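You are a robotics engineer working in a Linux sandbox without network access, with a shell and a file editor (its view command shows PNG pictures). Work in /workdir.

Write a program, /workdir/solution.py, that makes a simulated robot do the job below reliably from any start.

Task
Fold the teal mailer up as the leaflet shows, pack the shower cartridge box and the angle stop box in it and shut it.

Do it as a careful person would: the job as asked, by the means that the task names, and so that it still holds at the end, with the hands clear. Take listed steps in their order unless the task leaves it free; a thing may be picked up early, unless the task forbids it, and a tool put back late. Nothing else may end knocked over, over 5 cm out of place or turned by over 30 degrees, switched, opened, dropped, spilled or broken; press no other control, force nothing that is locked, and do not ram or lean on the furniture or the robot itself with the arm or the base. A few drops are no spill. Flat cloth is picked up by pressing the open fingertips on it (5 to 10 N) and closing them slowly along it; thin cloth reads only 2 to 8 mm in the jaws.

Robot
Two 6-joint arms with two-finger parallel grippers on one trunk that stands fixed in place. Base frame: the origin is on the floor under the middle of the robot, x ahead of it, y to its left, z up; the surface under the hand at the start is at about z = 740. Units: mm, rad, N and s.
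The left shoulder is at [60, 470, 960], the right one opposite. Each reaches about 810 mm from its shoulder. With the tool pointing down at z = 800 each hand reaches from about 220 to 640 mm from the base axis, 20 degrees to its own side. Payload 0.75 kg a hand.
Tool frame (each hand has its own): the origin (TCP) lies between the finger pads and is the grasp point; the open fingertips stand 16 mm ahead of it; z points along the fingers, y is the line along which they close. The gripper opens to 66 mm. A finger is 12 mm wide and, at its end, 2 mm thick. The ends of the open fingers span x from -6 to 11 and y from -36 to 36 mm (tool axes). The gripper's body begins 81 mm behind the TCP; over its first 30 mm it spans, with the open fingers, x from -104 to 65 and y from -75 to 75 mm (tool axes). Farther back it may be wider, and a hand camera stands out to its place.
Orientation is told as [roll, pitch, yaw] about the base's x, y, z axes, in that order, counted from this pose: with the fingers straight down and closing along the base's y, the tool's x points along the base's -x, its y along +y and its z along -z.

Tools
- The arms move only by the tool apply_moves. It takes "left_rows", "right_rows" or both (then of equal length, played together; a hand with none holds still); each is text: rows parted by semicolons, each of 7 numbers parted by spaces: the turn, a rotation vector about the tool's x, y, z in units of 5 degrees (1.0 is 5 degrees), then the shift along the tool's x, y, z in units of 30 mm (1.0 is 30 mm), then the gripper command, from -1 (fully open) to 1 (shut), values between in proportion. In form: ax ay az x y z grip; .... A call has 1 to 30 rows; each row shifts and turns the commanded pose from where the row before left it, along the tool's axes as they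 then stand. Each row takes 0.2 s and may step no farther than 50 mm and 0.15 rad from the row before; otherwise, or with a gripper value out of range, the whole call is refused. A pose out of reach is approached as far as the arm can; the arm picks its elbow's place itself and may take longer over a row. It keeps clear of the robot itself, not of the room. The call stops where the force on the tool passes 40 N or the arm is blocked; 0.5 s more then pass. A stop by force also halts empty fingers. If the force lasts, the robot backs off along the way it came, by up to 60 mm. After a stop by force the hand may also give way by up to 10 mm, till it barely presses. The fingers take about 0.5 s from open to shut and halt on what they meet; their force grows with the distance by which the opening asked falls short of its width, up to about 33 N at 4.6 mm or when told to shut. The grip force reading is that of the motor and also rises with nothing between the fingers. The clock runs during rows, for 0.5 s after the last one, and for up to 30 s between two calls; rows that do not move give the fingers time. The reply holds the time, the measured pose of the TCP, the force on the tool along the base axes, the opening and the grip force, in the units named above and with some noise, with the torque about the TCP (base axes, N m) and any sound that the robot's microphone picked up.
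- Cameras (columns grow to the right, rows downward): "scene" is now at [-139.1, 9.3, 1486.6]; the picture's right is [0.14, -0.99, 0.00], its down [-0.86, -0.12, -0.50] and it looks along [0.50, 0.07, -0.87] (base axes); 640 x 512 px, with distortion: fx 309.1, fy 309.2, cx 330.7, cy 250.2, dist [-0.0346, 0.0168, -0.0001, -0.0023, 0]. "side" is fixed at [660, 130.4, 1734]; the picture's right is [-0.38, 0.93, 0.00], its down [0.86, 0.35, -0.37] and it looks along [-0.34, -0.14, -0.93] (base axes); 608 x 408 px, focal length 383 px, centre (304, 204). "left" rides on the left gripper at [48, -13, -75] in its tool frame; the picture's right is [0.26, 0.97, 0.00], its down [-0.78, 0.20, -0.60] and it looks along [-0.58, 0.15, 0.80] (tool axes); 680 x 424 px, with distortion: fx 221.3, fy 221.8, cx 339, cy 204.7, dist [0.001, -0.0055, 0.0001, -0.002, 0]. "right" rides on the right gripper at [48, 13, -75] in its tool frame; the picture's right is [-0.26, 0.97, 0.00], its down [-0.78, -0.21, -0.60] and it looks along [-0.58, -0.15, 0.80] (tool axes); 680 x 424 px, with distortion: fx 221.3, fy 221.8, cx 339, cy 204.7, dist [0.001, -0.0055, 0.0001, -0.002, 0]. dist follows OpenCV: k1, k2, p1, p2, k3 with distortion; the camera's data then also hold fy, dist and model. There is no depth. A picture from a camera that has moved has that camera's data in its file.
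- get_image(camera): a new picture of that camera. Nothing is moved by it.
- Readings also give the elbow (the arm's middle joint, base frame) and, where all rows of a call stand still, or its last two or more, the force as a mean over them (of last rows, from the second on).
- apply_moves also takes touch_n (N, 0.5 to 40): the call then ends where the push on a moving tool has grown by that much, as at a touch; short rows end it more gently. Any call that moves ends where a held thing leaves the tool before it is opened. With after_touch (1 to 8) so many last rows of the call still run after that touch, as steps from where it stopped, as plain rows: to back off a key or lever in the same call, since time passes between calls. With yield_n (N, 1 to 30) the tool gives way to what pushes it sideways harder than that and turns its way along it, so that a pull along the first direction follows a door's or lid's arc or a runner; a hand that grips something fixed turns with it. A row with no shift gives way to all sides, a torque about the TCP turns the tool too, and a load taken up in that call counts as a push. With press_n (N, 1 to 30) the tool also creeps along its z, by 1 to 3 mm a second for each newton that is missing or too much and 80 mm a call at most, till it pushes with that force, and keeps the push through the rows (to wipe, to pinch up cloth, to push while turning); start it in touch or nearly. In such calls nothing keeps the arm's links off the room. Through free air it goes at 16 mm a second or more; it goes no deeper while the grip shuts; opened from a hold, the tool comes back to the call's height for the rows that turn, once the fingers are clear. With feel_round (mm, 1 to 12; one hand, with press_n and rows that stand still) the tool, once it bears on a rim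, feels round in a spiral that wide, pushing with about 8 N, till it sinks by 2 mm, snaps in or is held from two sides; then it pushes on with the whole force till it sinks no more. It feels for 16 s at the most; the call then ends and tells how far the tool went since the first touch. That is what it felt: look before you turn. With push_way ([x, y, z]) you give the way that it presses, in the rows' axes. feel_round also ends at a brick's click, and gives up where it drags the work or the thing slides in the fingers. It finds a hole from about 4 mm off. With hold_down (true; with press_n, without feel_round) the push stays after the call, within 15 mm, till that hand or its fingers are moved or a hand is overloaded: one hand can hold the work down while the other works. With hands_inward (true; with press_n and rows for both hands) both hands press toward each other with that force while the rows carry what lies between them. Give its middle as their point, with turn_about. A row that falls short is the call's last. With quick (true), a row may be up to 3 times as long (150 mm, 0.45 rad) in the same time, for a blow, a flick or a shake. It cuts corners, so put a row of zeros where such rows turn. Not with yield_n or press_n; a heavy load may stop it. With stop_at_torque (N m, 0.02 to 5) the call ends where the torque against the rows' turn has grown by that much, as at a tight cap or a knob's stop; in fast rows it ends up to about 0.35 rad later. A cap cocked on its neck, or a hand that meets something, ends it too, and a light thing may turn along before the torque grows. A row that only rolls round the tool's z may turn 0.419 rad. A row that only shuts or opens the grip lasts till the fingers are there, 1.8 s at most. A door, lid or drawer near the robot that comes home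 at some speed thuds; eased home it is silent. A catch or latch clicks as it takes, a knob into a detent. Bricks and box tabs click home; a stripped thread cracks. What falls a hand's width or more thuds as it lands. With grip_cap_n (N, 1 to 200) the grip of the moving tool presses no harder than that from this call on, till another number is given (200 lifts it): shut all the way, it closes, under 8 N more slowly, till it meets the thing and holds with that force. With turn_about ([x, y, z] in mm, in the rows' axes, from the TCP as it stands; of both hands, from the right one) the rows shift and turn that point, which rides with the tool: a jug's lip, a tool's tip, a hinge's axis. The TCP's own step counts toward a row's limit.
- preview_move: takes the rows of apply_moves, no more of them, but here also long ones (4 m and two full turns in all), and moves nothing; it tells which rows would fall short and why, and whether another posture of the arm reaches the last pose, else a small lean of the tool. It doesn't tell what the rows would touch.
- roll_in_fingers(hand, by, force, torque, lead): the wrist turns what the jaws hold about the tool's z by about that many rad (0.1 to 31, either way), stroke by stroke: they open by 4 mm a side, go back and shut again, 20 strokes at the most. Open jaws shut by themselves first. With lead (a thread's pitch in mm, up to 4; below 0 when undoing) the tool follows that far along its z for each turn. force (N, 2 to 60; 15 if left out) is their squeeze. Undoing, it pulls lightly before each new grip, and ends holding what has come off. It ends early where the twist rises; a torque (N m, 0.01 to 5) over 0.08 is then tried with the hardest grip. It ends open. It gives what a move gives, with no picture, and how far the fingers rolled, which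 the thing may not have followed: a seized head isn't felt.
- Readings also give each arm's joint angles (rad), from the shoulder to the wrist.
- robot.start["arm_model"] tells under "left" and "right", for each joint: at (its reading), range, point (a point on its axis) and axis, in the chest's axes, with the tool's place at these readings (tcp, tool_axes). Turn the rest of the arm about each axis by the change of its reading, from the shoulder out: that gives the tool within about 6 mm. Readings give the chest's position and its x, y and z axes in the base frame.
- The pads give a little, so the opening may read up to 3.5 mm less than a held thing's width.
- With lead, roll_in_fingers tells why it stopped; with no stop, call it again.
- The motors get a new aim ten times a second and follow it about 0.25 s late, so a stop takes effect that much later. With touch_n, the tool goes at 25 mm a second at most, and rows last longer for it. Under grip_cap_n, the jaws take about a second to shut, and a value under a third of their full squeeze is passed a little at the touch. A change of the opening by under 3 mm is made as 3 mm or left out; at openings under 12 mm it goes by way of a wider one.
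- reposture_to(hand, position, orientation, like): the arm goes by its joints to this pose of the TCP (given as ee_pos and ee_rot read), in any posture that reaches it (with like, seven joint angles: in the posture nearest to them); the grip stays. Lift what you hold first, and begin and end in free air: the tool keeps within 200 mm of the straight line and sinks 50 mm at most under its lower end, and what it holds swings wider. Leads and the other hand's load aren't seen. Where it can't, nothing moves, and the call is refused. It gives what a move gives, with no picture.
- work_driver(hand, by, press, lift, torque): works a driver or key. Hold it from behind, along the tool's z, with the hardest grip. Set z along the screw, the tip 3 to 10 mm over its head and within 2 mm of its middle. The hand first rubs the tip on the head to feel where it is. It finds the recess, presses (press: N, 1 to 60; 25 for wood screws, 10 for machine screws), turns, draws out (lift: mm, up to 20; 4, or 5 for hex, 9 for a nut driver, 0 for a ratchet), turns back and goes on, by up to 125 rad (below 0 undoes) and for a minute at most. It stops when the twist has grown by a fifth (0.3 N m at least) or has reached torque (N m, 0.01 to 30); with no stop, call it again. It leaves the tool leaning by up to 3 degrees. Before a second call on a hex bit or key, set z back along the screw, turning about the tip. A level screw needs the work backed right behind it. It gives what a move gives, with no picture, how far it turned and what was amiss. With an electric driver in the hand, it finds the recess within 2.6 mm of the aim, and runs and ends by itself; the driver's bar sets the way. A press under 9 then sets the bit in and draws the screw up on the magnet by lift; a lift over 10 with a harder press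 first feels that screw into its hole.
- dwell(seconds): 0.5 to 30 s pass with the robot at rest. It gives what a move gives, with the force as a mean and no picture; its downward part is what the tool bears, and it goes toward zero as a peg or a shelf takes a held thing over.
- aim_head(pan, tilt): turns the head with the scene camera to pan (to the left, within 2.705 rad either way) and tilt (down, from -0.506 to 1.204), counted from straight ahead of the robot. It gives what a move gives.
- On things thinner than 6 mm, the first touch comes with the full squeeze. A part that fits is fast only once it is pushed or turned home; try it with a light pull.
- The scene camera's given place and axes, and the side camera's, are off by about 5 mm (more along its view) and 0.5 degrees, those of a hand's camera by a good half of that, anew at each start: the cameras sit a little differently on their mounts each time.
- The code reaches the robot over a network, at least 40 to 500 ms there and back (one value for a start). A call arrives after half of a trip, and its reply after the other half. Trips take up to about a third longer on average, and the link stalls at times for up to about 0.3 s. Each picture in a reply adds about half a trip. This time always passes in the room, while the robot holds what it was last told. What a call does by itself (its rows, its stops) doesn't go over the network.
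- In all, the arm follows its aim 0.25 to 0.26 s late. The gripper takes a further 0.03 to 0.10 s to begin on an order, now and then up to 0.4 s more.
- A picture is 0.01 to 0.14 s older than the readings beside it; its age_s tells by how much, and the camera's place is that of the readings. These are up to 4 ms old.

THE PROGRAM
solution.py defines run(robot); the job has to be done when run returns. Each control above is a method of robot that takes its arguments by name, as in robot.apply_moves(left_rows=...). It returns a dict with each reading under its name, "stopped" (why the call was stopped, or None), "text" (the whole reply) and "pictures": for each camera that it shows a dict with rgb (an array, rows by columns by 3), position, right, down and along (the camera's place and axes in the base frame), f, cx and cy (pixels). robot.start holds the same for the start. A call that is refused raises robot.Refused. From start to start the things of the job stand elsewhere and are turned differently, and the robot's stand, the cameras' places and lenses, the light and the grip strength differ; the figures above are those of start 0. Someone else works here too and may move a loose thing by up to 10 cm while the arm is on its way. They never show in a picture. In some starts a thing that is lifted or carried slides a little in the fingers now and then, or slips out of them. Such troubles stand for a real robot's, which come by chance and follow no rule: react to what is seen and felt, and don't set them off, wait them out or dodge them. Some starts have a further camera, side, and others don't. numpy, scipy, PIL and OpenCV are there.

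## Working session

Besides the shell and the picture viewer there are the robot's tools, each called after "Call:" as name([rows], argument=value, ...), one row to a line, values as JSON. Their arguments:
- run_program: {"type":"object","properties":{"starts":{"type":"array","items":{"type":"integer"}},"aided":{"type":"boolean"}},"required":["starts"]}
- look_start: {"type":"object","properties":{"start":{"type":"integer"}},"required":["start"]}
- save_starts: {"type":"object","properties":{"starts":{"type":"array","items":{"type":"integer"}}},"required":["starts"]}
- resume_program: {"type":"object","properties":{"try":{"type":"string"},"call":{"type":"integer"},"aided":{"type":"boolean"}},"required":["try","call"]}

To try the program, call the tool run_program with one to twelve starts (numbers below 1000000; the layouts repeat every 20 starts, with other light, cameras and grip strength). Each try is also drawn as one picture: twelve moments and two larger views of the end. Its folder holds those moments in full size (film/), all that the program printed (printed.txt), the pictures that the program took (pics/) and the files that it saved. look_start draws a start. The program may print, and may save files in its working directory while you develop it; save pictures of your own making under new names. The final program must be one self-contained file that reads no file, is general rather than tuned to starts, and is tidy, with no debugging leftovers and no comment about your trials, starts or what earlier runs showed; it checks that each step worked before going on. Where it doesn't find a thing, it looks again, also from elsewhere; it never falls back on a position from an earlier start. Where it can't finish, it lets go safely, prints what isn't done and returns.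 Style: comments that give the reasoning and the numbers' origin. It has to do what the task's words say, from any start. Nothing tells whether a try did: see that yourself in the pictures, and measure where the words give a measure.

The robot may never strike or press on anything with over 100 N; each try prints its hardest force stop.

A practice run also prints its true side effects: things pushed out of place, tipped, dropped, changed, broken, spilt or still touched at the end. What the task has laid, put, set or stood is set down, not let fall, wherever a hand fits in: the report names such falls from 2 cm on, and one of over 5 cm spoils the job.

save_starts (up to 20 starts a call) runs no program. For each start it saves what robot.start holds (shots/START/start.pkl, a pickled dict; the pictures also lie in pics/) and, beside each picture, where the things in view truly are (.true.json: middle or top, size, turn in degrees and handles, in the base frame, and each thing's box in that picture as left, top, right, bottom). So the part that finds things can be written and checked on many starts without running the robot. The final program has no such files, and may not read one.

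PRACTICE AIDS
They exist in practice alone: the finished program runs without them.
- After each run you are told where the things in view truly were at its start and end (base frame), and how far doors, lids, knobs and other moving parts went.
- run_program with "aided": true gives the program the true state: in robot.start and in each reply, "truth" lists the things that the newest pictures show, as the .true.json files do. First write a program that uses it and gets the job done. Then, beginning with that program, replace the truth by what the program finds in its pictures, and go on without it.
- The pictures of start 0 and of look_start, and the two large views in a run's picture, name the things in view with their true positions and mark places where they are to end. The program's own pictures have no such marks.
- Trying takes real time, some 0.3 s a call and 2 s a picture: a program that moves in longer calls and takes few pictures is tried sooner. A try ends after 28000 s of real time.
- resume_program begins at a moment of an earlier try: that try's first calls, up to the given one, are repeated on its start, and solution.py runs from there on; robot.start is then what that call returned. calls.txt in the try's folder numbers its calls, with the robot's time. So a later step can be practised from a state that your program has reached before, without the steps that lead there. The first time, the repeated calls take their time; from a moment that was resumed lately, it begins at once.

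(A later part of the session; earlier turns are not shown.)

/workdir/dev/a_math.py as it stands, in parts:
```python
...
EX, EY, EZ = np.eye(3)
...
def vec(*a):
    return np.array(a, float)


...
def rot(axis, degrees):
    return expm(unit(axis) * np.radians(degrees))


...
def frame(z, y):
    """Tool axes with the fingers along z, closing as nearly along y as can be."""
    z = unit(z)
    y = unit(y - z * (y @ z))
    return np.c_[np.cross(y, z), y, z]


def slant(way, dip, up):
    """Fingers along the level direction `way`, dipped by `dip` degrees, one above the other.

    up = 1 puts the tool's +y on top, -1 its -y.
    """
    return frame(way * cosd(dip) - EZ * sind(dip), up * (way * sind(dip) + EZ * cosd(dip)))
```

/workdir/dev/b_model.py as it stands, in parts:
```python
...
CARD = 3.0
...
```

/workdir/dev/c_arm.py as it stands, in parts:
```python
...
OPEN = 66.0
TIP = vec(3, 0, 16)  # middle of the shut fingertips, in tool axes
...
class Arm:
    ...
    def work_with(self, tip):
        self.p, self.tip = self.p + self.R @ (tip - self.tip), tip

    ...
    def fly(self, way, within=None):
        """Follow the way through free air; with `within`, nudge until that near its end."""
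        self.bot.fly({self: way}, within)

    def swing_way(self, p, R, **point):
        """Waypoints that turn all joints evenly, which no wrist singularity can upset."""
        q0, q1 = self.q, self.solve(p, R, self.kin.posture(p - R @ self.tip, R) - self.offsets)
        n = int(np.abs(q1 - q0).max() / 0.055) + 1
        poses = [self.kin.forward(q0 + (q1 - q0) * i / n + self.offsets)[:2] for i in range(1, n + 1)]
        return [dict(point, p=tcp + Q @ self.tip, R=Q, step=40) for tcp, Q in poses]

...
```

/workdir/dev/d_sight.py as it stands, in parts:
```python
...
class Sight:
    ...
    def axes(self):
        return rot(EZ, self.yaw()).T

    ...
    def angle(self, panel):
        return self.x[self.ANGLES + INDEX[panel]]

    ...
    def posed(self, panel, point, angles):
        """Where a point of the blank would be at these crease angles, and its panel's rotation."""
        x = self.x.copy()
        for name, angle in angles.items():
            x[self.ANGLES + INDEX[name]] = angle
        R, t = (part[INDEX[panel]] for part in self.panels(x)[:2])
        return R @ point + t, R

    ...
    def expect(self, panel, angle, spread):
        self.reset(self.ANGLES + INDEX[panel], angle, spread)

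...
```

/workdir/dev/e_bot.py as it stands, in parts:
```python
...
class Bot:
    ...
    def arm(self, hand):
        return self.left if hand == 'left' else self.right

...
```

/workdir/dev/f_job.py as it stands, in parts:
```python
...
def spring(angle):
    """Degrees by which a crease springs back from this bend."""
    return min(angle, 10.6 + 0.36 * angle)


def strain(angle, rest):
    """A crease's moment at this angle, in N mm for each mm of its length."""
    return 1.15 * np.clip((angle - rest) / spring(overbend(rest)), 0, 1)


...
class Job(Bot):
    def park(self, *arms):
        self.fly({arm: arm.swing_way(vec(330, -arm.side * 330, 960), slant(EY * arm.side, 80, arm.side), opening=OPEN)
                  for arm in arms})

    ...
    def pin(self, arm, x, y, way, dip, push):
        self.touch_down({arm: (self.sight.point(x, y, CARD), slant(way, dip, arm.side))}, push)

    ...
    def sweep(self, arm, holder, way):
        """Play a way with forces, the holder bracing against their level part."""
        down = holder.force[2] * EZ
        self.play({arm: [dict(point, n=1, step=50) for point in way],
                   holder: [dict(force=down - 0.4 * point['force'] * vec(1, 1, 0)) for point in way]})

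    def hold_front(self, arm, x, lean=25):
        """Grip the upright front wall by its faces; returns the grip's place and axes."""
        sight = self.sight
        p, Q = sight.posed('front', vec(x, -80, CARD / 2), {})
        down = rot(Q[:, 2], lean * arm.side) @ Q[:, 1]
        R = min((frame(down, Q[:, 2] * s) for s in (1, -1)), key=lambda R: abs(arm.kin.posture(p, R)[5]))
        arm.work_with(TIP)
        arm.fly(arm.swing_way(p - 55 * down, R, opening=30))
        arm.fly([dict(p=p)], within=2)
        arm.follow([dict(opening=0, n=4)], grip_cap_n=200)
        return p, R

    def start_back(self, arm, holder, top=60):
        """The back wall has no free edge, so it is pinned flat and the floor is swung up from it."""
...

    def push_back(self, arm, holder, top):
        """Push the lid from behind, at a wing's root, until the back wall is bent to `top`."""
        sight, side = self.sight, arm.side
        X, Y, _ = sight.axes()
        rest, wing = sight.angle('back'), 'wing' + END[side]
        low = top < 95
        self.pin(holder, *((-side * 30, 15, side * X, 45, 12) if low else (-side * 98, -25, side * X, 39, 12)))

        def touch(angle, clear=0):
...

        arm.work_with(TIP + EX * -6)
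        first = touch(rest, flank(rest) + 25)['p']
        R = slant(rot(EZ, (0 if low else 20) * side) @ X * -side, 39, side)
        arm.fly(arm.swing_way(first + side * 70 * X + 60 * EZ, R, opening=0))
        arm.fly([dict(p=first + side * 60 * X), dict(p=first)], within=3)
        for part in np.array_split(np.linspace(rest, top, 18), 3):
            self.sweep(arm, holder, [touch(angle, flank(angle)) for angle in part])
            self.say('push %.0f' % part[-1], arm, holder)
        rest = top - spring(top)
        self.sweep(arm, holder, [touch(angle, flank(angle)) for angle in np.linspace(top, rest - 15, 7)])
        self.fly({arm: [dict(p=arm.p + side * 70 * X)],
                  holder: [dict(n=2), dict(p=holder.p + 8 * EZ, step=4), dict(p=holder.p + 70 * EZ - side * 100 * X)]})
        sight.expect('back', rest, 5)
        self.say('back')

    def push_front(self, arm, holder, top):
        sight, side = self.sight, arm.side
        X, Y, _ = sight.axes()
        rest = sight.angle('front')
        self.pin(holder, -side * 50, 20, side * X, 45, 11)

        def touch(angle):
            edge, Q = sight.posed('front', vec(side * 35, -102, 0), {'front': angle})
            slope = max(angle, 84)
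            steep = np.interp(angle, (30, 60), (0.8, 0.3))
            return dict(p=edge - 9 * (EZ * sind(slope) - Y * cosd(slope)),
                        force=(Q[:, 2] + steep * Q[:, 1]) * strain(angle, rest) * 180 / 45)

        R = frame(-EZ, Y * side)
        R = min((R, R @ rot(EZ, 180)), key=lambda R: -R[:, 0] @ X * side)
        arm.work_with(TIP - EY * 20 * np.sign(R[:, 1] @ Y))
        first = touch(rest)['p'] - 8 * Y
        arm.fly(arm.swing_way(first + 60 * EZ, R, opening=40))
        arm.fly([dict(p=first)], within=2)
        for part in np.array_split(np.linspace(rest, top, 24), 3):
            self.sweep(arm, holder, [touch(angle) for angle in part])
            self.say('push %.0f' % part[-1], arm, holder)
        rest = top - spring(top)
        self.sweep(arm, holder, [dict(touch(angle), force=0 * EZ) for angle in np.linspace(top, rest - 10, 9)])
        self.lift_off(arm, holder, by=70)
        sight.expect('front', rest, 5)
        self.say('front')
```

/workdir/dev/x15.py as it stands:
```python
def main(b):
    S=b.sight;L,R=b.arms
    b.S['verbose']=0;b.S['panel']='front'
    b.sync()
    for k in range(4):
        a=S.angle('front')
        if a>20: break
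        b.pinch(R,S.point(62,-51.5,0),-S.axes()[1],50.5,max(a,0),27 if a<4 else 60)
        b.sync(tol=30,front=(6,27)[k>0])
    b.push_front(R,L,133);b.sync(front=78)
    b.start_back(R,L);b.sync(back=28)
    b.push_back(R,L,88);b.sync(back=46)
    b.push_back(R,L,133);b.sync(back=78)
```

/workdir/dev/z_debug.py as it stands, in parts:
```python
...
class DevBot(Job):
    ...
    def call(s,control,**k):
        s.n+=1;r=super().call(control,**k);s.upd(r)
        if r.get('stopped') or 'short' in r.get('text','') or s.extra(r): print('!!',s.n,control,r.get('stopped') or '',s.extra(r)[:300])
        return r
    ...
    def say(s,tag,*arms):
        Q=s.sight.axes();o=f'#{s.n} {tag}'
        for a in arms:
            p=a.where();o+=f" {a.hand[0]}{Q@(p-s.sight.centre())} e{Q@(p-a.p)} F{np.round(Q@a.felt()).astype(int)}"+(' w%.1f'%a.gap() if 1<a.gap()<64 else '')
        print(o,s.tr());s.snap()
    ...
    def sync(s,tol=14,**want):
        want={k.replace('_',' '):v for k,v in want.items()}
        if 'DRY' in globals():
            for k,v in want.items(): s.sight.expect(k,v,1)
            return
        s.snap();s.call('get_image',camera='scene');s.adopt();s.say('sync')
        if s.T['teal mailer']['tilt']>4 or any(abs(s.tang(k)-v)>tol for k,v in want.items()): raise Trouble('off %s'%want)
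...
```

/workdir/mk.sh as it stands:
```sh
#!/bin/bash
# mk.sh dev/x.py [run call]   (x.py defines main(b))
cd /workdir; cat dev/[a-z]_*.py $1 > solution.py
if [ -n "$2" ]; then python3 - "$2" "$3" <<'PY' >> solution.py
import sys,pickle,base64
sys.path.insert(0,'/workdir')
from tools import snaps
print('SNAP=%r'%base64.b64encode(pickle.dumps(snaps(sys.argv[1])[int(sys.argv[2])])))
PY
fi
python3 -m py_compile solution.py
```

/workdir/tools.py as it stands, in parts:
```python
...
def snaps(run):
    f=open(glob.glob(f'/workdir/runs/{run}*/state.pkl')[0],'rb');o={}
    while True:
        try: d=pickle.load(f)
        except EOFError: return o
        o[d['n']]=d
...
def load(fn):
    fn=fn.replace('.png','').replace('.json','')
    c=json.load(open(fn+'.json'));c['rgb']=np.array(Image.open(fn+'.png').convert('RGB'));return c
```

View /workdir/start0/pics/000_scene.png

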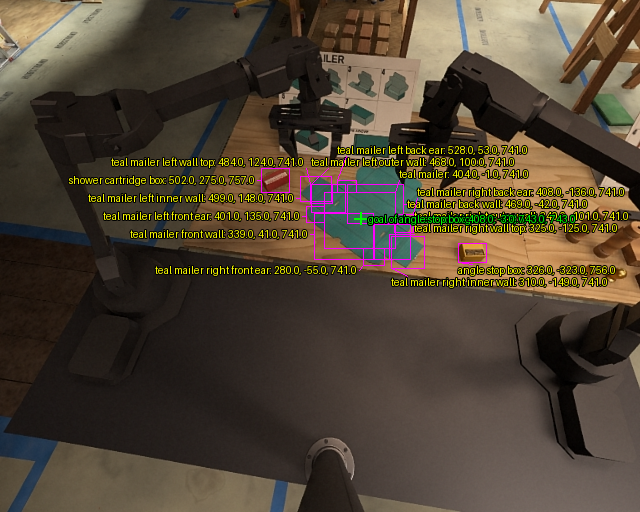

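```bash
cd /workdir && ls pics | head -50; python3 - <<'E'
import json
t=json.load(open('shots/5/pics/000_scene.true.json'))
print(type(t))
for x in (t if isinstance(t,list) else t.get('things',t)): print(json.dumps(x)[:420])
E
```

```text
m0.png
m1.png
mos.png
s.png
<class 'dict'>
{"name": "teal mailer", "centre": [402.0, -22.0, 741.0], "size": [186.0, 103.0, 3.0], "yaw": -88.0, "tilt": 0, "foot_top_z": [740.0, 743.0], "box": [310, 293, 379, 325]}
{"name": "shower cartridge box", "centre": [488.0, 238.0, 757.0], "size": [80.0, 36.0, 34.0], "yaw": -36.0, "tilt": 0, "foot_top_z": [740.0, 774.0], "box": [242, 265, 272, 294]}
{"name": "teal mailer inside", "top": [406.0, -22.0, 743.0], "size": [142.0, 76.0], "yaw": -88.0}
{"name": "angle stop box", "centre": [405.0, -358.0, 756.0], "size": [58.0, 44.0, 32.0], "yaw": 173.0, "tilt": 0, "foot_top_z": [740.0, 772.0], "box": [453, 295, 475, 320]}
{"name": "teal mailer right inner wall", "centre": [407.0, -198.0, 741.0], "handles": [[408.0, -215.0, 741.0]], "moves": "turns", "axis": [-1.0, -0.03, 0.0], "pivot": [406.0, -173.0, 741.0], "now": 0.0, "shut_open": [90.0, 0.0], "box": [394, 295, 417, 324]}
{"name": "teal mailer left front ear", "centre": [323.0, 88.0, 741.0], "handles": [[326.0, 105.0, 741.0]], "moves": "turns", "axis": [1.0, 0.03, 0.0], "pivot": [322.0, 65.0, 741.0], "now": -0.0, "shut_open": [90.0, 0.0], "box": [293, 325, 311, 341]}
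{"name": "teal mailer right wall top", "centre": [406.0, -170.0, 741.0], "moves": "turns", "axis": [-1.0, -0.03, 0.0], "pivot": [406.0, -166.0, 741.0], "now": -0.0, "shut_open": [90.0, 0.0], "box": [393, 295, 399, 324]}
{"name": "teal mailer right outer wall", "centre": [405.0, -141.0, 741.0], "moves": "turns", "axis": [-1.0, -0.03, 0.0], "pivot": [405.0, -116.0, 741.0], "now": -0.0, "shut_open": [90.0, 0.0], "box": [375, 293, 398, 326]}
{"name": "teal mailer right front ear", "centre": [330.0, -137.0, 741.0], "handles": [[334.0, -154.0, 741.0]], "moves": "turns", "axis": [-1.0, -0.03, 0.0], "pivot": [327.0, -114.0, 741.0], "now": -0.0, "shut_open": [90.0, 0.0], "box": [378, 326, 396, 341]}
{"name": "teal mailer left wall top", "centre": [398.0, 126.0, 741.0], "moves": "turns", "axis": [1.0, 0.03, 0.0], "pivot": [398.0, 122.0, 741.0], "now": -0.0, "shut_open": [90.0, 0.0], "box": [289, 294, 295, 323]}
{"name": "teal mailer left inner wall", "centre": [397.0, 154.0, 741.0], "handles": [[396.0, 171.0, 741.0]], "moves": "turns", "axis": [1.0, 0.03, 0.0], "pivot": [398.0, 129.0, 741.0], "now": 0.0, "shut_open": [90.0, 0.0], "box": [271, 294, 292, 323]}
{"name": "teal mailer left outer wall", "centre": [398.0, 97.0, 741.0], "moves": "turns", "axis": [1.0, 0.03, 0.0], "pivot": [399.0, 71.0, 741.0], "now": -0.0, "shut_open": [90.0, 0.0], "box": [291, 293, 311, 325]}
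{"name": "teal mailer right back ear", "centre": [481.0, -132.0, 741.0], "handles": [[477.0, -150.0, 741.0]], "moves": "turns", "axis": [-1.0, -0.03, 0.0], "pivot": [482.0, -110.0, 741.0], "now": 0.0, "shut_open": [90.0, 0.0], "box": [373, 281, 389, 294]}
{"name": "teal mailer front wall", "centre": [325.0, -24.0, 741.0], "moves": "turns", "axis": [-0.03, 1.0, 0.0], "pivot": [350.0, -24.0, 741.0], "now": 0.0, "shut_open": [90.0, 0.0], "box": [310, 324, 379, 342]}
{"name": "teal mailer left back ear", "centre": [474.0, 92.0, 741.0], "handles": [[470.0, 109.0, 741.0]], "moves": "turns", "axis": [1.0, 0.03, 0.0], "pivot": [477.0, 70.0, 741.0], "now": 0.0, "shut_open": [90.0, 0.0], "box": [297, 281, 314, 293]}
{"name": "teal mailer right lid wing", "centre": [558.0, -118.0, 741.0], "handles": [[569.0, -133.0, 741.0]], "moves": "turns", "axis": [-1.0, -0.03, 0.0], "pivot": [555.0, -100.0, 741.0], "now": 0.0, "shut_open": [90.0, 0.0], "box": [368, 259, 382, 280]}
```

```bash
cd /workdir && for l in 8 0; do sed -i "s/def hold_front(self, arm, x, lean=[0-9-]*)/def hold_front(self, arm, x, lean=$l)/" dev/f_job.py; ./mk.sh dev/x15.py 027 48; echo lean $l; python3 dry.py 5 2>&1 | tail -22; done
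```

```text
lean 8
   ** CLOSE 87 ['main:986', 'start_back:833'] {'left finger in flight back': 11}
   ** CLOSE 88 ['main:986', 'start_back:834'] {'right finger in flight front': 9}
   ** CLOSE 94 ['main:987', 'push_back:861'] {'right finger in flight wing right': 9}
   ** CLOSE 99 ['main:987', 'push_back:867'] {'right finger in flight wing right': 10}
   ** CLOSE 104 ['main:988', 'push_back:861'] {'right leaflet': 8}
   ** CLOSE 109 ['main:988', 'push_back:867'] {'left finger in flight outer left': 11}
dry ok ['END 109 M=(347 -19 742 y-90 t0)']
lean 0
dry ok ['TROUBLE the right hand cannot reach [370. -60. 850.]', 'END 84 M=(347 -19 742 y-90 t0)']
```

```bash
cd /workdir && sed -i "s/def hold_front(self, arm, x, lean=[0-9-]*)/def hold_front(self, arm, x, lean=10)/" dev/f_job.py; ./mk.sh dev/x15.py 027 48; python3 dry.py 5 2>&1 | tail -8
```

```text
   ** CLOSE 87 ['main:986', 'start_back:833'] {'left finger in flight back': 11}
   ** CLOSE 88 ['main:986', 'start_back:834'] {'right finger in flight front': 9}
   ** CLOSE 94 ['main:987', 'push_back:861'] {'right finger in flight wing right': 9}
   ** CLOSE 99 ['main:987', 'push_back:867'] {'right finger in flight wing right': 10}
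   ** CLOSE 104 ['main:988', 'push_back:861'] {'right leaflet': 8}
   ** CLOSE 109 ['main:988', 'push_back:867'] {'left finger in flight outer left': 11}
dry ok ['END 109 M=(347 -19 742 y-90 t0)']
```

Call:
resume_program(try="027_start5", call=48, aided=true)

```text
start 5: the program ran to its end; ended at 210 s after 49 calls; force stops 0; side effects: return box front is still touched; picture: runs/033_start5/film.png
truly, at the start (base frame, mm): teal mailer middle [402.0, -22.0, 741.0], turned -88.0 degrees; shower cartridge box middle [488.0, 238.0, 757.0], turned -36.0 degrees; teal mailer inside top [406.0, -22.0, 743.0], turned -88.0 degrees; angle stop box middle [405.0, -358.0, 756.0], turned 173.0 degrees; teal mailer right inner wall middle [407.0, -198.0, 741.0], turned to 0.0 degrees (shut 90.0, open 0.0); teal mailer left front ear middle [323.0, 88.0, 741.0], turned to -0.0 degrees (shut 90.0, open 0.0); teal mailer right wall top middle [406.0, -170.0, 741.0], turned to -0.0 degrees (shut 90.0, open 0.0); teal mailer right outer wall middle [405.0, -141.0, 741.0], turned to -0.0 degrees (shut 90.0, open 0.0); teal mailer right front ear middle [330.0, -137.0, 741.0], turned to -0.0 degrees (shut 90.0, open 0.0); teal mailer left wall top middle [398.0, 126.0, 741.0], turned to -0.0 degrees (shut 90.0, open 0.0); teal mailer left inner wall middle [397.0, 154.0, 741.0], turned to 0.0 degrees (shut 90.0, open 0.0); teal mailer left outer wall middle [398.0, 97.0, 741.0], turned to -0.0 degrees (shut 90.0, open 0.0); teal mailer right back ear middle [481.0, -132.0, 741.0], turned to 0.0 degrees (shut 90.0, open 0.0); teal mailer front wall middle [325.0, -24.0, 741.0], turned to 0.0 degrees (shut 90.0, open 0.0); teal mailer left back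 ear middle [474.0, 92.0, 741.0], turned to 0.0 degrees (shut 90.0, open 0.0); teal mailer right lid wing middle [558.0, -118.0, 741.0], turned to 0.0 degrees (shut 90.0, open 0.0)
truly, at the end (base frame, mm): teal mailer middle [354.0, -15.0, 743.0], turned -90.0 degrees; shower cartridge box middle [488.0, 238.0, 757.0], turned -36.0 degrees; teal mailer inside top [358.0, -15.0, 744.0], turned -90.0 degrees; angle stop box middle [405.0, -358.0, 756.0], turned 173.0 degrees; teal mailer front wall middle [294.0, -15.0, 768.0], turned to 68.3 degrees (shut 90.0, open 0.0); teal mailer right front ear middle [295.0, -128.0, 767.0], turned to -0.1 degrees (shut 90.0, open 0.0); teal mailer right outer wall middle [355.0, -134.0, 744.0], turned to 1.0 degrees (shut 90.0, open 0.0); teal mailer left back ear middle [427.0, 98.0, 750.0], turned to 0.1 degrees (shut 90.0, open 0.0); teal mailer left lid wing middle [499.0, 87.0, 779.0], turned to 0.1 degrees (shut 90.0, open 0.0); teal mailer right wall top middle [355.0, -163.0, 744.0], turned to -0.0 degrees (shut 90.0, open 0.0); teal mailer left wall top middle [353.0, 133.0, 744.0], turned to 0.0 degrees (shut 90.0, open 0.0); teal mailer left inner wall middle [352.0, 161.0, 744.0], turned to -0.0 degrees (shut 90.0, open 0.0); teal mailer left outer wall middle [353.0, 104.0, 743.0], turned to 1.0 degrees (shut 90.0, open 0.0); teal mailer back wall middle [429.0, -14.0, 751.0], turned to 23.2 degrees (shut 90.0, open 0.0); teal mailer right inner wall middle [355.0, -191.0, 745.0], turned to -0.0 degrees (shut 90.0, open 0.0); teal mailer left front ear middle [293.0, 97.0, 767.0], turned to -0.0 degrees (shut 90.0, open 0.0)
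truly, parts that move: teal mailer right inner wall turns from 90 (shut) to 0 (open) degrees: 0 at the start, 0 to 0 on the way, -0 at the end; teal mailer left front ear turns from 90 (shut) to 0 (open) degrees: -0 at the start, -0 to 0.2 on the way, -0 at the end; teal mailer right wall top turns from 90 (shut) to 0 (open) degrees: -0 at the start, -0 to -0 on the way, -0 at the end; teal mailer right outer wall turns from 90 (shut) to 0 (open) degrees: -0 at the start, -0 to 2 on the way, 1 at the end; teal mailer right front ear turns from 90 (shut) to 0 (open) degrees: -0 at the start, -0.1 to -0 on the way, -0.1 at the end; teal mailer left wall top turns from 90 (shut) to 0 (open) degrees: -0 at the start, -0 to -0 on the way, 0 at the end; teal mailer left inner wall turns from 90 (shut) to 0 (open) degrees: 0 at the start, 0 to 0 on the way, -0 at the end; teal mailer left outer wall turns from 90 (shut) to 0 (open) degrees: -0 at the start, -0 to 2.6 on the way, 1 at the end
#49 sync 
#59 pinch w54.4/56.6 F15 | 9:9 w-2 g8 18:18 w-2 g8 27:25 w-5 g8 front=8 M=(348 -18 742 y-90 t0)
#60 sync 
#74 pinch w53.0/55.4 F14 | 18:18 w-2 g8 28:28 w-2 g8 39:36 w-6 g10 50:45 w-6 g8 60:55 w-5 g10 front=26 M=(352 -14 742 y-90 t0)
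#75 sync 
#82 push 58 r[ 36.4 -78.1  35.5] e[1.4 0.3 0.9] F[ 3 -7 -1] w39.7 l[-51.2  17.8   1.7] e[-1.2 -2.2 -1.3] F[-1  2 16] front=58 M=(352 -14 741 y-90 t0)
#83 push 96 r[ 35.4 -47.8  42.7] e[ 0.4  1.2 -0.3] F[ 7 -6  3] w39.4 l[-51.2  17.9   1.7] e[-1.2 -2.1 -1.3] F[ 1  4 15] front=95
#84 push 133 r[ 35.7 -23.   32.3] e[ 0.7  1.3 -0.5] F[ 5 -5  5] w39.0 l[-51.1  17.9   1.6] e[-1.1 -2.1 -1.4] F[-3  0 17] front=133
#86 front front=68 M=(353 -15 742 y-90 t0)
#87 sync 
#94 swung r[ 40.4  15.  115.1] e[ 0.4 -2.5  1.9] F[ 11 -10   3] w2.2 l[-35.9  63.1   1.8] e[-0.9  1.1 -1.2] F[ 0 -1 15] or=2 ol=3 front=60 back=58 M=(379 -14 786 y-89 t59)
!! 97 apply_moves  right hand out of reach, approached as far as the arm can: row 5 (row 5: the arm would meet the robot's body; short by 4.0 mm and 0.017 rad)
TROUBLE a hand met something on its way
END 97 or=1 ol=1 front=68 back=23 M=(354 -15 743 y-90 t2)
```

```bash
cd /workdir && cut -c1-200 runs/032_start5/printed.txt | head -60; grep -n "" runs/032_start5/calls.txt | sed -n 112,135p | cut -c1-90; cut -c1-80 runs/033_start5/calls.txt | sed -n 78,90p
```

```text
#122 push 72 r[ 34.4 -64.9  41.9] e[-0.6  1.3  0.5] F[ 2 -4  2] l[-49.7  19.5   1.6] e[ 0.3 -0.5 -1.4] F[-1  1 19] front=77 lid=0 M=(365 -8 741 y-90 t0)
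#123 push 85 r[ 36.2 -47.7  44.4] e[1.2 8.7 0.7] F[ 3 -5  2] l[-49.6  19.4   1.6] e[ 0.4 -0.6 -1.4] F[ 0  2 17] front=97
#124 push 99 r[ 40.8 -34.3  41.6] e[ 5.8 12.3 -2.1] F[ 2 -7  2] l[-49.6  19.4   1.7] e[ 0.4 -0.6 -1.3] F[ 2  5 16] front=112
#125 push 112 r[ 45.2 -22.1  34.3] e[10.2 14.9 -7.1] F[ 3 -6  4] l[-49.8  19.4   1.6] e[ 0.2 -0.6 -1.4] F[ 0  7 16] front=132
#126 held r[ 45.8 -19.8  32.8] e[10.8 17.2 -8.7] F[ 0 -5  2] fel=-1 fer=-1 front=135
#128 front front=80 M=(366 -9 742 y-90 t0)

#136 push 95 r[ 36.3 -45.   43.6] e[ 1.3  4.  -0.4] F[ 4 -5  1] l[-51.   20.8   1.6] e[-1.   0.8 -1.4] F[-1  2 16] front=100 M=(366 -9 741 y-90 t0)
#137 push 114 r[ 40.1 -27.9  35.5] e[ 5.1  8.  -5.5] F[ 4 -6  4] l[-51.   20.8   1.5] e[-1.   0.8 -1.5] F[ 0  5 17] front=124
#138 push 132 r[ 43.  -19.9  27.2] e[ 8.   4.4 -7. ] F[ 4 -7 11] l[-51.1  20.8   1.7] e[-1.1  0.8 -1.3] F[ 2  3 15] fel=-9 fer=-9 front=140
#139 push 150 r[ 43.3 -15.1  20.8] e[ 8.3  0.3 -3.3] F[ 9 -8 21] l[-51.1  21.    1.4] e[-1.1  1.  -1.6] F[-2  0 17] fel=-42 fer=-42 front=151
#141 front fel=-33 fer=-33 front=87 M=(367 -10 741 y-90 t0)

#151 push 101 r[ 37.7 -40.5  42.1] e[ 2.7  4.4 -1.4] F[ 4 -4  1] l[-51.8  19.4   1.7] e[-1.8 -0.6 -1.3] F[-2  4 18] front=105
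#152 push 117 r[ 41.8 -25.4  34.4] e[ 6.8  8.  -5.6] F[ 5 -5  3] l[-51.8  19.4   1.8] e[-1.8 -0.6 -1.2] F[-2  1 18] front=128
#153 push 134 r[ 44.7 -16.6  24.3] e[ 9.7  6.7 -9. ] F[ 3 -6  6] l[-51.8  19.4   1.7] e[-1.8 -0.6 -1.3] F[-3  1 19] fel=-34 fer=-34 front=146
#154 push 150 r[ 44.4 -11.7  15.9] e[ 9.4  3.8 -8.2] F[ 6 -6 15] l[-51.8  19.4   1.6] e[-1.8 -0.6 -1.4] F[-2  3 19] fel=-74 fer=-74 front=160
#155 held r[ 44.3 -11.2  15.4] e[ 9.3  4.3 -8.7] F[ 5 -6 16] fel=-78 fer=-78 front=161
#157 front fel=-45 fer=-45 front=96 M=(368 -10 742 y-90 t0)

END 159 fel=-45 fer=-45 ber=1 front=96 wr=1 M=(368 -10 742 y-90 t0)
112:112 222.7 s apply_moves
113:113 223.0 s get_image
114:114 228.0 s apply_moves
115:115 229.4 s apply_moves
116:116 230.4 s apply_moves
117:117 231.4 s apply_moves
118:118 233.3 s apply_moves
119:119 240.1 s apply_moves
120:120 246.3 s apply_moves
121:121 247.7 s apply_moves
122:122 249.8 s apply_moves
123:123 251.8 s apply_moves
124:124 253.8 s apply_moves
125:125 255.9 s apply_moves
126:126 284.7 s dwell
127:127 287.5 s apply_moves
128:128 289.7 s apply_moves
129:129 295.6 s dwell
130:130 295.9 s get_image
131:131 297.1 s apply_moves
132:132 298.5 s apply_moves
133:133 300.1 s apply_moves
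134:134 301.2 s apply_moves
135:135 302.5 s apply_moves
78 168.2 s apply_moves
79 171.6 s apply_moves
80 173.0 s apply_moves
81 174.0 s apply_moves
82 176.9 s apply_moves
83 179.3 s apply_moves
84 181.8 s apply_moves
85 184.4 s apply_moves
86 186.6 s apply_moves
87 187.0 s get_image
88 190.3 s apply_moves
89 191.7 s apply_moves
90 193.3 s apply_moves
```

View /workdir/runs/033_start5/film.png

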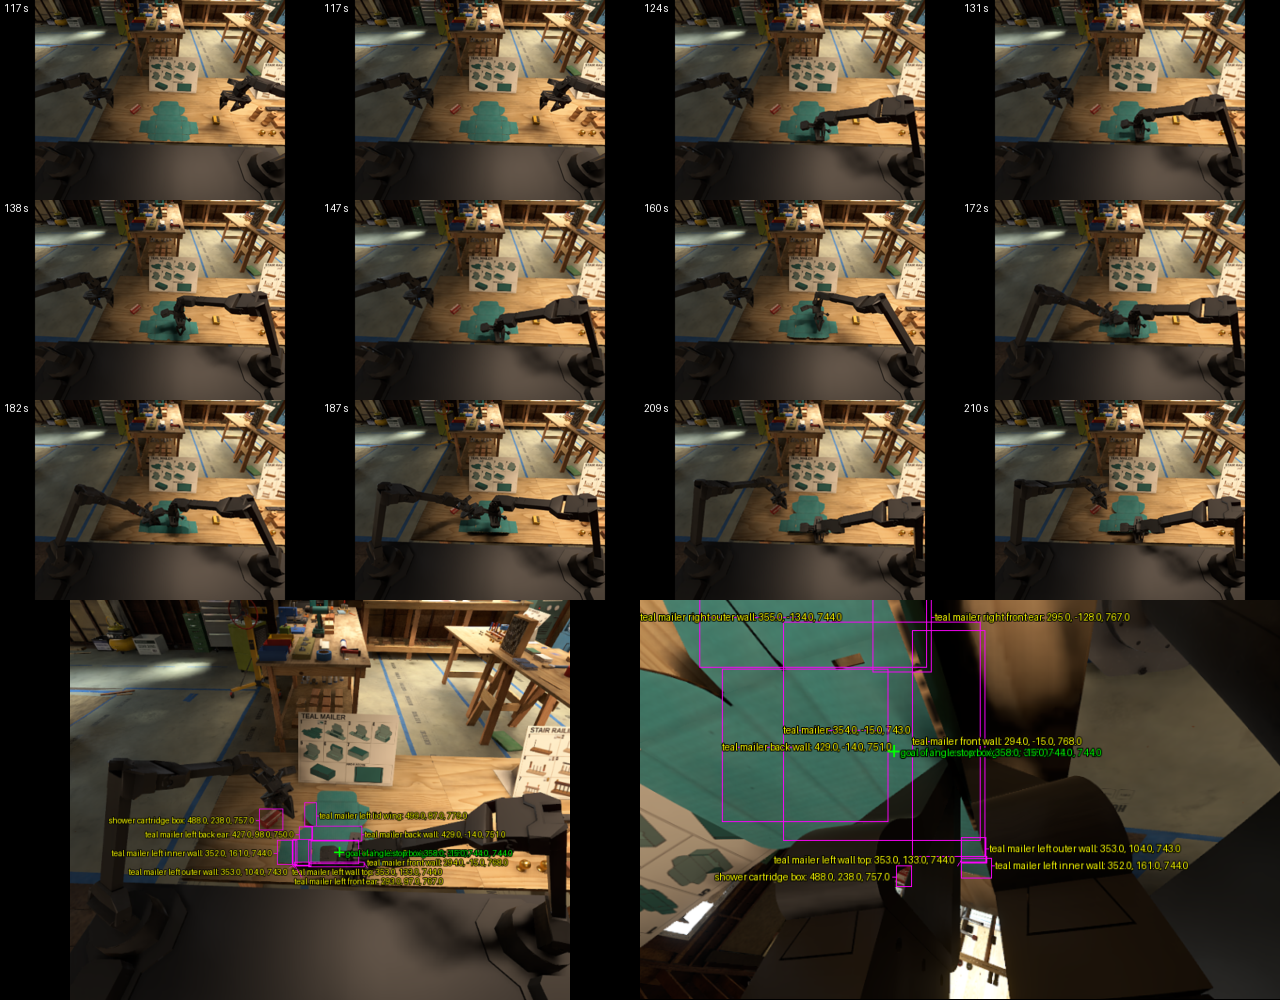

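```bash
cd /workdir
python3 - <<'E'
s=open('dev/f_job.py').read()
s=s.replace("""        p, Q = sight.posed('front', vec(x, -80, CARD / 2), {})
        down =""","""        p = sight.posed('front', vec(x, -80, CARD / 2), {})[0]
        Q = sight.posed('front', EZ, {'front': max(sight.angle('front'), 80)})[1]
        down =""")
s=s.replace("def push_front(self, arm, holder, top):","def push_front(self, arm, holder, top, hold=30):")
s=s.replace("def push_back(self, arm, holder, top):","def push_back(self, arm, holder, top, hold=0):")
s=s.replace("""            self.say('push %.0f' % part[-1], arm, holder)
        rest = top - spring(top)
""","""            self.say('push %.0f' % part[-1], arm, holder)
        for _ in range(hold // 30):
            self.call('dwell', seconds=30)
            self.say('held', arm)
        rest = top - spring(top)
""")
open('dev/f_job.py','w').write(s)
E
cat > dev/x15.py <<'E'
def main(b):
    S=b.sight;L,R=b.arms
    b.S['verbose']=0;b.S['panel']='front'
    b.sync()
    b.push_front(R,L,133,30);b.sync(front=78)
    b.start_back(R,L);b.sync(back=24)
    b.push_back(R,L,88);b.sync(back=44)
    b.push_back(R,L,133,60);b.sync(back=78)
E
./mk.sh dev/x15.py 033 75; python3 dry.py 5 2>&1 | tail -8
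```

```text
   ** CLOSE 95 ['main:988', 'start_back:834'] {'left finger in flight back': 11}
   ** CLOSE 96 ['main:988', 'start_back:835'] {'right finger in flight front': 9}
   ** CLOSE 102 ['main:989', 'push_back:862'] {'right leaflet': 6, 'right finger in flight wing right': 9}
   ** CLOSE 107 ['main:989', 'push_back:871'] {'right finger in flight wing right': 10}
   ** CLOSE 112 ['main:990', 'push_back:862'] {'right leaflet': 1}
   ** CLOSE 119 ['main:990', 'push_back:871'] {'left finger in flight outer left': 11}
dry ok ['END 119 front=26 M=(352 -14 742 y-90 t0)']
```

Call:
resume_program(try="033_start5", call=75, aided=true)

```text
start 5: the program ran to its end; ended at 258 s after 32 calls; force stops 1, the hardest at 40 N; side effects: return box is still touched; picture: runs/034_start5/film.png
truly, at the start (base frame, mm): teal mailer middle [402.0, -22.0, 741.0], turned -88.0 degrees; shower cartridge box middle [488.0, 238.0, 757.0], turned -36.0 degrees; teal mailer inside top [406.0, -22.0, 743.0], turned -88.0 degrees; angle stop box middle [405.0, -358.0, 756.0], turned 173.0 degrees; teal mailer right inner wall middle [407.0, -198.0, 741.0], turned to 0.0 degrees (shut 90.0, open 0.0); teal mailer left front ear middle [323.0, 88.0, 741.0], turned to -0.0 degrees (shut 90.0, open 0.0); teal mailer right wall top middle [406.0, -170.0, 741.0], turned to -0.0 degrees (shut 90.0, open 0.0); teal mailer right outer wall middle [405.0, -141.0, 741.0], turned to -0.0 degrees (shut 90.0, open 0.0); teal mailer right front ear middle [330.0, -137.0, 741.0], turned to -0.0 degrees (shut 90.0, open 0.0); teal mailer left wall top middle [398.0, 126.0, 741.0], turned to -0.0 degrees (shut 90.0, open 0.0); teal mailer left inner wall middle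 [397.0, 154.0, 741.0], turned to 0.0 degrees (shut 90.0, open 0.0); teal mailer left outer wall middle [398.0, 97.0, 741.0], turned to -0.0 degrees (shut 90.0, open 0.0); teal mailer right back ear middle [481.0, -132.0, 741.0], turned to 0.0 degrees (shut 90.0, open 0.0); teal mailer front wall middle [325.0, -24.0, 741.0], turned to 0.0 degrees (shut 90.0, open 0.0); teal mailer left back ear middle [474.0, 92.0, 741.0], turned to 0.0 degrees (shut 90.0, open 0.0); teal mailer right lid wing middle [558.0, -118.0, 741.0], turned to 0.0 degrees (shut 90.0, open 0.0)
truly, at the end (base frame, mm): teal mailer middle [351.0, -11.0, 741.0], turned -89.0 degrees; shower cartridge box middle [488.0, 238.0, 757.0], turned -36.0 degrees; teal mailer inside top [355.0, -11.0, 743.0], turned -89.0 degrees; angle stop box middle [405.0, -358.0, 756.0], turned 173.0 degrees; teal mailer right lid wing middle [498.0, -109.0, 781.0], turned to 0.1 degrees (shut 90.0, open 0.0); teal mailer back wall middle [426.0, -10.0, 751.0], turned to 22.7 degrees (shut 90.0, open 0.0); teal mailer left outer wall middle [349.0, 108.0, 742.0], turned to 0.8 degrees (shut 90.0, open 0.0); teal mailer front wall middle [295.0, -12.0, 766.0], turned to 80.5 degrees (shut 90.0, open 0.0); teal mailer left back ear middle [423.0, 102.0, 751.0], turned to 0.1 degrees (shut 90.0, open 0.0); teal mailer left front ear middle [293.0, 100.0, 765.0], turned to -0.9 degrees (shut 90.0, open 0.0); teal mailer right back ear middle [427.0, -122.0, 751.0], turned to 0.0 degrees (shut 90.0, open 0.0); teal mailer left wall top middle [348.0, 137.0, 742.0], turned to -0.0 degrees (shut 90.0, open 0.0); teal mailer left inner wall middle [348.0, 165.0, 743.0], turned to -0.0 degrees (shut 90.0, open 0.0); teal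 mailer lid middle [495.0, -9.0, 781.0], turned to 0.3 degrees (shut 90.0, open 0.0); teal mailer left lid wing middle [495.0, 92.0, 781.0], turned to 0.1 degrees (shut 90.0, open 0.0); teal mailer right outer wall middle [353.0, -130.0, 742.0], turned to 0.9 degrees (shut 90.0, open 0.0)
truly, parts that move: teal mailer right inner wall turns from 90 (shut) to 0 (open) degrees: 0 at the start, 0 to 0 on the way, -0 at the end; teal mailer left front ear turns from 90 (shut) to 0 (open) degrees: -0 at the start, -2 to -0 on the way, -0.9 at the end; teal mailer right wall top turns from 90 (shut) to 0 (open) degrees: -0 at the start, -0 to -0 on the way, -0 at the end; teal mailer right outer wall turns from 90 (shut) to 0 (open) degrees: -0 at the start, -0 to 1.8 on the way, 0.9 at the end; teal mailer right front ear turns from 90 (shut) to 0 (open) degrees: -0 at the start, -2 to -0 on the way, -1.3 at the end; teal mailer left wall top turns from 90 (shut) to 0 (open) degrees: -0 at the start, -0 to -0 on the way, -0 at the end; teal mailer left inner wall turns from 90 (shut) to 0 (open) degrees: 0 at the start, 0 to 0 on the way, -0 at the end; teal mailer left outer wall turns from 90 (shut) to 0 (open) degrees: -0 at the start, -0 to 2.6 on the way, 0.8 at the end
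#76 sync 
#84 push 58 r[ 34.  -80.5  34.9] e[-1.  -2.   0.2] F[ 3 -6 -2] w39.8 l[-50.9  18.9   1.8] e[-0.9 -1.1 -1.2] F[ 1  4 14] front=54 M=(352 -14 741 y-89 t0)
#85 push 96 r[ 33.6 -48.9  42.8] e[-1.4  0.1 -0.1] F[ 5 -8  5] w39.5 l[-50.9  18.9   1.8] e[-0.9 -1.1 -1.2] F[ 1  2 14] front=93
#86 push 133 r[ 33.4 -22.6  32.4] e[-1.6  1.7 -0.5] F[ 4 -5  6] w39.0 l[-50.9  18.9   1.8] e[-0.9 -1.1 -1.2] F[ 1  2 13] front=132
#87 held r[ 33.4 -21.   30.8] e[-1.6  3.3 -2.1] F[ 0 -3  6] w39.2 fel=-2 fer=-2 front=135
#89 front fel=-1 fer=-1 front=80 M=(353 -14 742 y-89 t0)
#90 sync 
#97 swung r[ 39.4  20.2 110.2] e[-0.6 -1.8  1.3] F[ 12 -13   4] w2.2 l[-37.6  65.6   2. ] e[-2.6  3.6 -1. ] F[ 3  3 15] or=1 ol=3 front=74 back=57 M=(379 -12 785 y-89 t58)
#101 back started ol=1 front=80 back=23 M=(351 -11 742 y-89 t0)
#102 sync 
!! 107 apply_moves stopped in row 5 (right hand): the force on the tool passed its limit at 40 N (the readings are from after the stop); the commanded pose is now the measured one 
TROUBLE a hand met something on its way
END 107 fel=-1 or=1 fer=-1 ol=1 front=80 back=23 M=(351 -11 741 y-89 t0)
```

View /workdir/runs/034_start5/film.png

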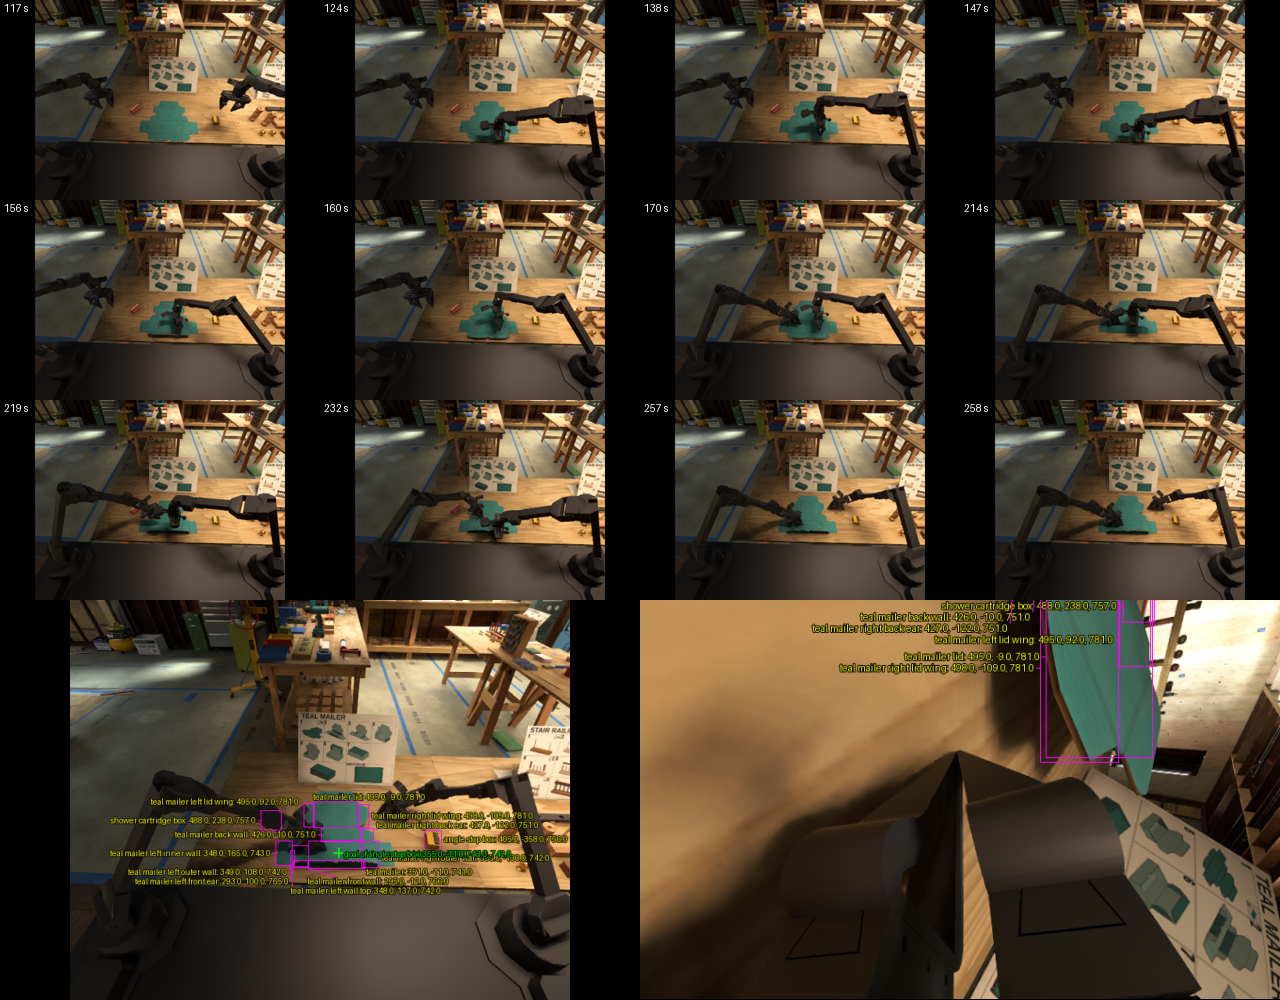

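```bash
cd /workdir && tail -8 runs/034_start5/calls.txt | cut -c1-100; cat tools.py | head -40; python3 - <<'E'
from tools import *
s=snaps('034');d=s[107];print({k:v for k,v in d['bot']['reading'].items() if k.startswith(('left','right'))});print([ (p['p'],p['force']) for p in d['parts'][:2]])
E
```

```text
100 241.5 s apply_moves
101 243.6 s apply_moves
102 243.9 s get_image
103 247.3 s apply_moves
104 248.8 s apply_moves
105 250.3 s apply_moves
106 255.8 s apply_moves
107 257.5 s apply_moves
import json,glob,pickle,numpy as np
def truth(s):
    out={}
    for f in glob.glob(f'/workdir/shots/{s}/pics/*.true.json'):
        for t in json.load(open(f))['things']: out[t['name']]=t
    return out
import cv2
def start(s): return pickle.load(open(f'/workdir/shots/{s}/start.pkl','rb'))
def ray(c,uv):
    uv=np.array(uv,float).reshape(-1,1,2)
    K=np.array([[c['f'],0,c['cx']],[0,c.get('fy',c['f']),c['cy']],[0,0,1]])
    n=cv2.undistortPoints(uv,K,np.array(c.get('dist',[0]*5),float)).reshape(-1,2)
    d=n[:,:1]*np.array(c['right'])+n[:,1:]*np.array(c['down'])+np.array(c['along'])
    return d/np.linalg.norm(d,axis=1,keepdims=True)
def onz(c,uv,z=740):
    d=ray(c,uv); p=np.array(c['position'])
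    return p+d*((z-p[2])/d[:,2:])
def proj(c,P):
    P=np.array(P,float).reshape(-1,3)-np.array(c['position'])
    Q=np.c_[P@np.array(c['right']),P@np.array(c['down']),P@np.array(c['along'])]
    K=np.array([[c['f'],0,c['cx']],[0,c.get('fy',c['f']),c['cy']],[0,0,1]])
    return cv2.projectPoints(Q,np.zeros(3),np.zeros(3),K,np.array(c.get('dist',[0]*5),float))[0].reshape(-1,2)
def tri(cs,uvs):
    A=np.zeros((3,3));b=np.zeros(3)
    for c,uv in zip(cs,uvs):
        d=ray(c,uv)[0];M=np.eye(3)-np.outer(d,d);A+=M;b+=M@np.array(c['position'])
    return np.linalg.solve(A,b)
def top(c,rgb=None,z=742,x=(100,850),y=(-550,550),s=1.0):
    rgb=c['rgb'] if rgb is None else rgb
    X,Y=np.meshgrid(np.arange(x[1],x[0],-s),np.arange(y[1],y[0],-s),indexing='ij')
    uv=proj(c,np.c_[X.ravel(),Y.ravel(),np.full(X.size,z)]).reshape(X.shape+(2,)).astype(np.float32)
    return cv2.remap(rgb,uv[...,0],uv[...,1],cv2.INTER_CUBIC)
def snaps(run):
    f=open(glob.glob(f'/workdir/runs/{run}*/state.pkl')[0],'rb');o={}
    while True:
        try: d=pickle.load(f)
        except EOFError: return o
        o[d['n']]=d
def scat(panels,cols,w=330,h=200,fn='/workdir/pics/s.png'):
    rows=(len(panels)+cols-1)//cols;im=np.full((rows*h,cols*w,3),255,np.uint8)
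{'left_ee_pos': [358.7, 28.5, 751.6], 'left_ee_rot': [-0.768, -0.032, -0.063], 'left_ft_force': [-0.8, 2.5, 3.4], 'left_moment': [0.02, 0.0, -0.03], 'left_opening': 0.0, 'left_finger_force': 25.5, 'left_joint angles': [0.785, 0.761, 0.0, 1.744, 1.482, 0.534, -0.595], 'left_elbow': [236.9, 293.1, 1135.9], 'right_ee_pos': [502.2, -166.9, 741.5], 'right_ee_rot': [0.825, -0.049, 0.125], 'right_ft_force': [2.9, 1.2, -0.3], 'right_moment': [0.03, 0.05, -0.05], 'right_opening': 0.0, 'right_finger_force': 0.1, 'right_joint angles': [0.332, 0.918, 0.0, 1.468, 1.134, 0.906, -0.63], 'right_elbow': [319.0, -380.1, 1095.1], "right joints allow a turn about the tool's z of": [3.665, -2.443]}
[(array([365.47414323,  19.25721695, 743.        ]), array([ -0.,  -0., -12.])), (array([ 519.59719983, -161.23457909,  743.30170344]), array([0., 0., 0.]))]
```

```bash
cd /workdir
python3 - <<'E'
s=open('dev/f_job.py').read()
a=s.index("    def push_back(");b=s.index("    def push_front(")
s=s[:a]+'''    def push_back(self, arm, holder, top, hold=30):
        """Take the lid between the open fingers, from the side, and carry it over until the back wall is at `top`."""
        sight, side = self.sight, arm.side
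        X, Y, _ = sight.axes()
        rest = sight.angle('back')
        self.pin(holder, -side * 98, -12, side * X, 41, 15)
        along = slant(rot(EZ, -10 * side) @ X * -side, 16, side)[:, 2]

        def touch(angle, bent, clear=0):
            # The finger slides toward the crease as it goes, so that its friction holds the floor down.
            reach = np.interp(angle, (25, 135), (176, 140))
            p, Q = sight.posed('lid', vec(side * 68, reach, -clear), {'back': angle, 'lid': sight.angle('lid') + 9 * bent})
            return dict(p=p, R=frame(along, side * Q[:, 2]), force=Q[:, 2] * 2 * bent)

        arm.work_with(TIP - EY * side * OPEN / 2)
        first = touch(rest, 0, 18)
        arm.fly(arm.swing_way(first['p'] + side * 80 * X + 60 * EZ, first['R'], opening=OPEN))
        arm.fly([dict(p=first['p'] + side * 75 * X), dict(p=first['p'])])
        for part in np.array_split(np.linspace(rest, top, 27), 3):
            self.sweep(arm, holder, [touch(angle, strain(angle, rest) / 1.15) for angle in part])
            self.say('push %.0f' % part[-1], arm, holder)
        for _ in range(hold // 30):
            self.call('dwell', seconds=30)
            self.say('held', arm)
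        rest = top - spring(top)
        self.sweep(arm, holder, [touch(angle, strain(angle, rest) / 1.15) for angle in np.linspace(top, rest - 12, 14)])
        self.say('back', arm, holder)
        self.fly({arm: [dict(p=arm.p + side * 90 * X)],
                  holder: [dict(n=2), dict(p=holder.p + 8 * EZ, step=4), dict(p=holder.p + 70 * EZ - side * 100 * X)]})
        sight.expect('back', rest, 5)
        self.say('back')

'''+s[b:]
open('dev/f_job.py','w').write(s)
E
cat > dev/x15.py <<'E'
def main(b):
    S=b.sight;L,R=b.arms
    b.S['verbose']=0;b.S['panel']='front'
    b.sync()
    b.push_back(R,L,133,60);b.sync(back=78)
    b.park(L,R);b.sync()
E
./mk.sh dev/x15.py 034 102; python3 dry.py 5 2>&1 | tail -12
```

```text
dry ok ['TROUBLE the right hand cannot reach [396. -78. 844.]', 'END 109 fel=-1 or=1 fer=-1 ol=1 front=80 back=23 M=(351 -11 742 y-89 t0)']
```

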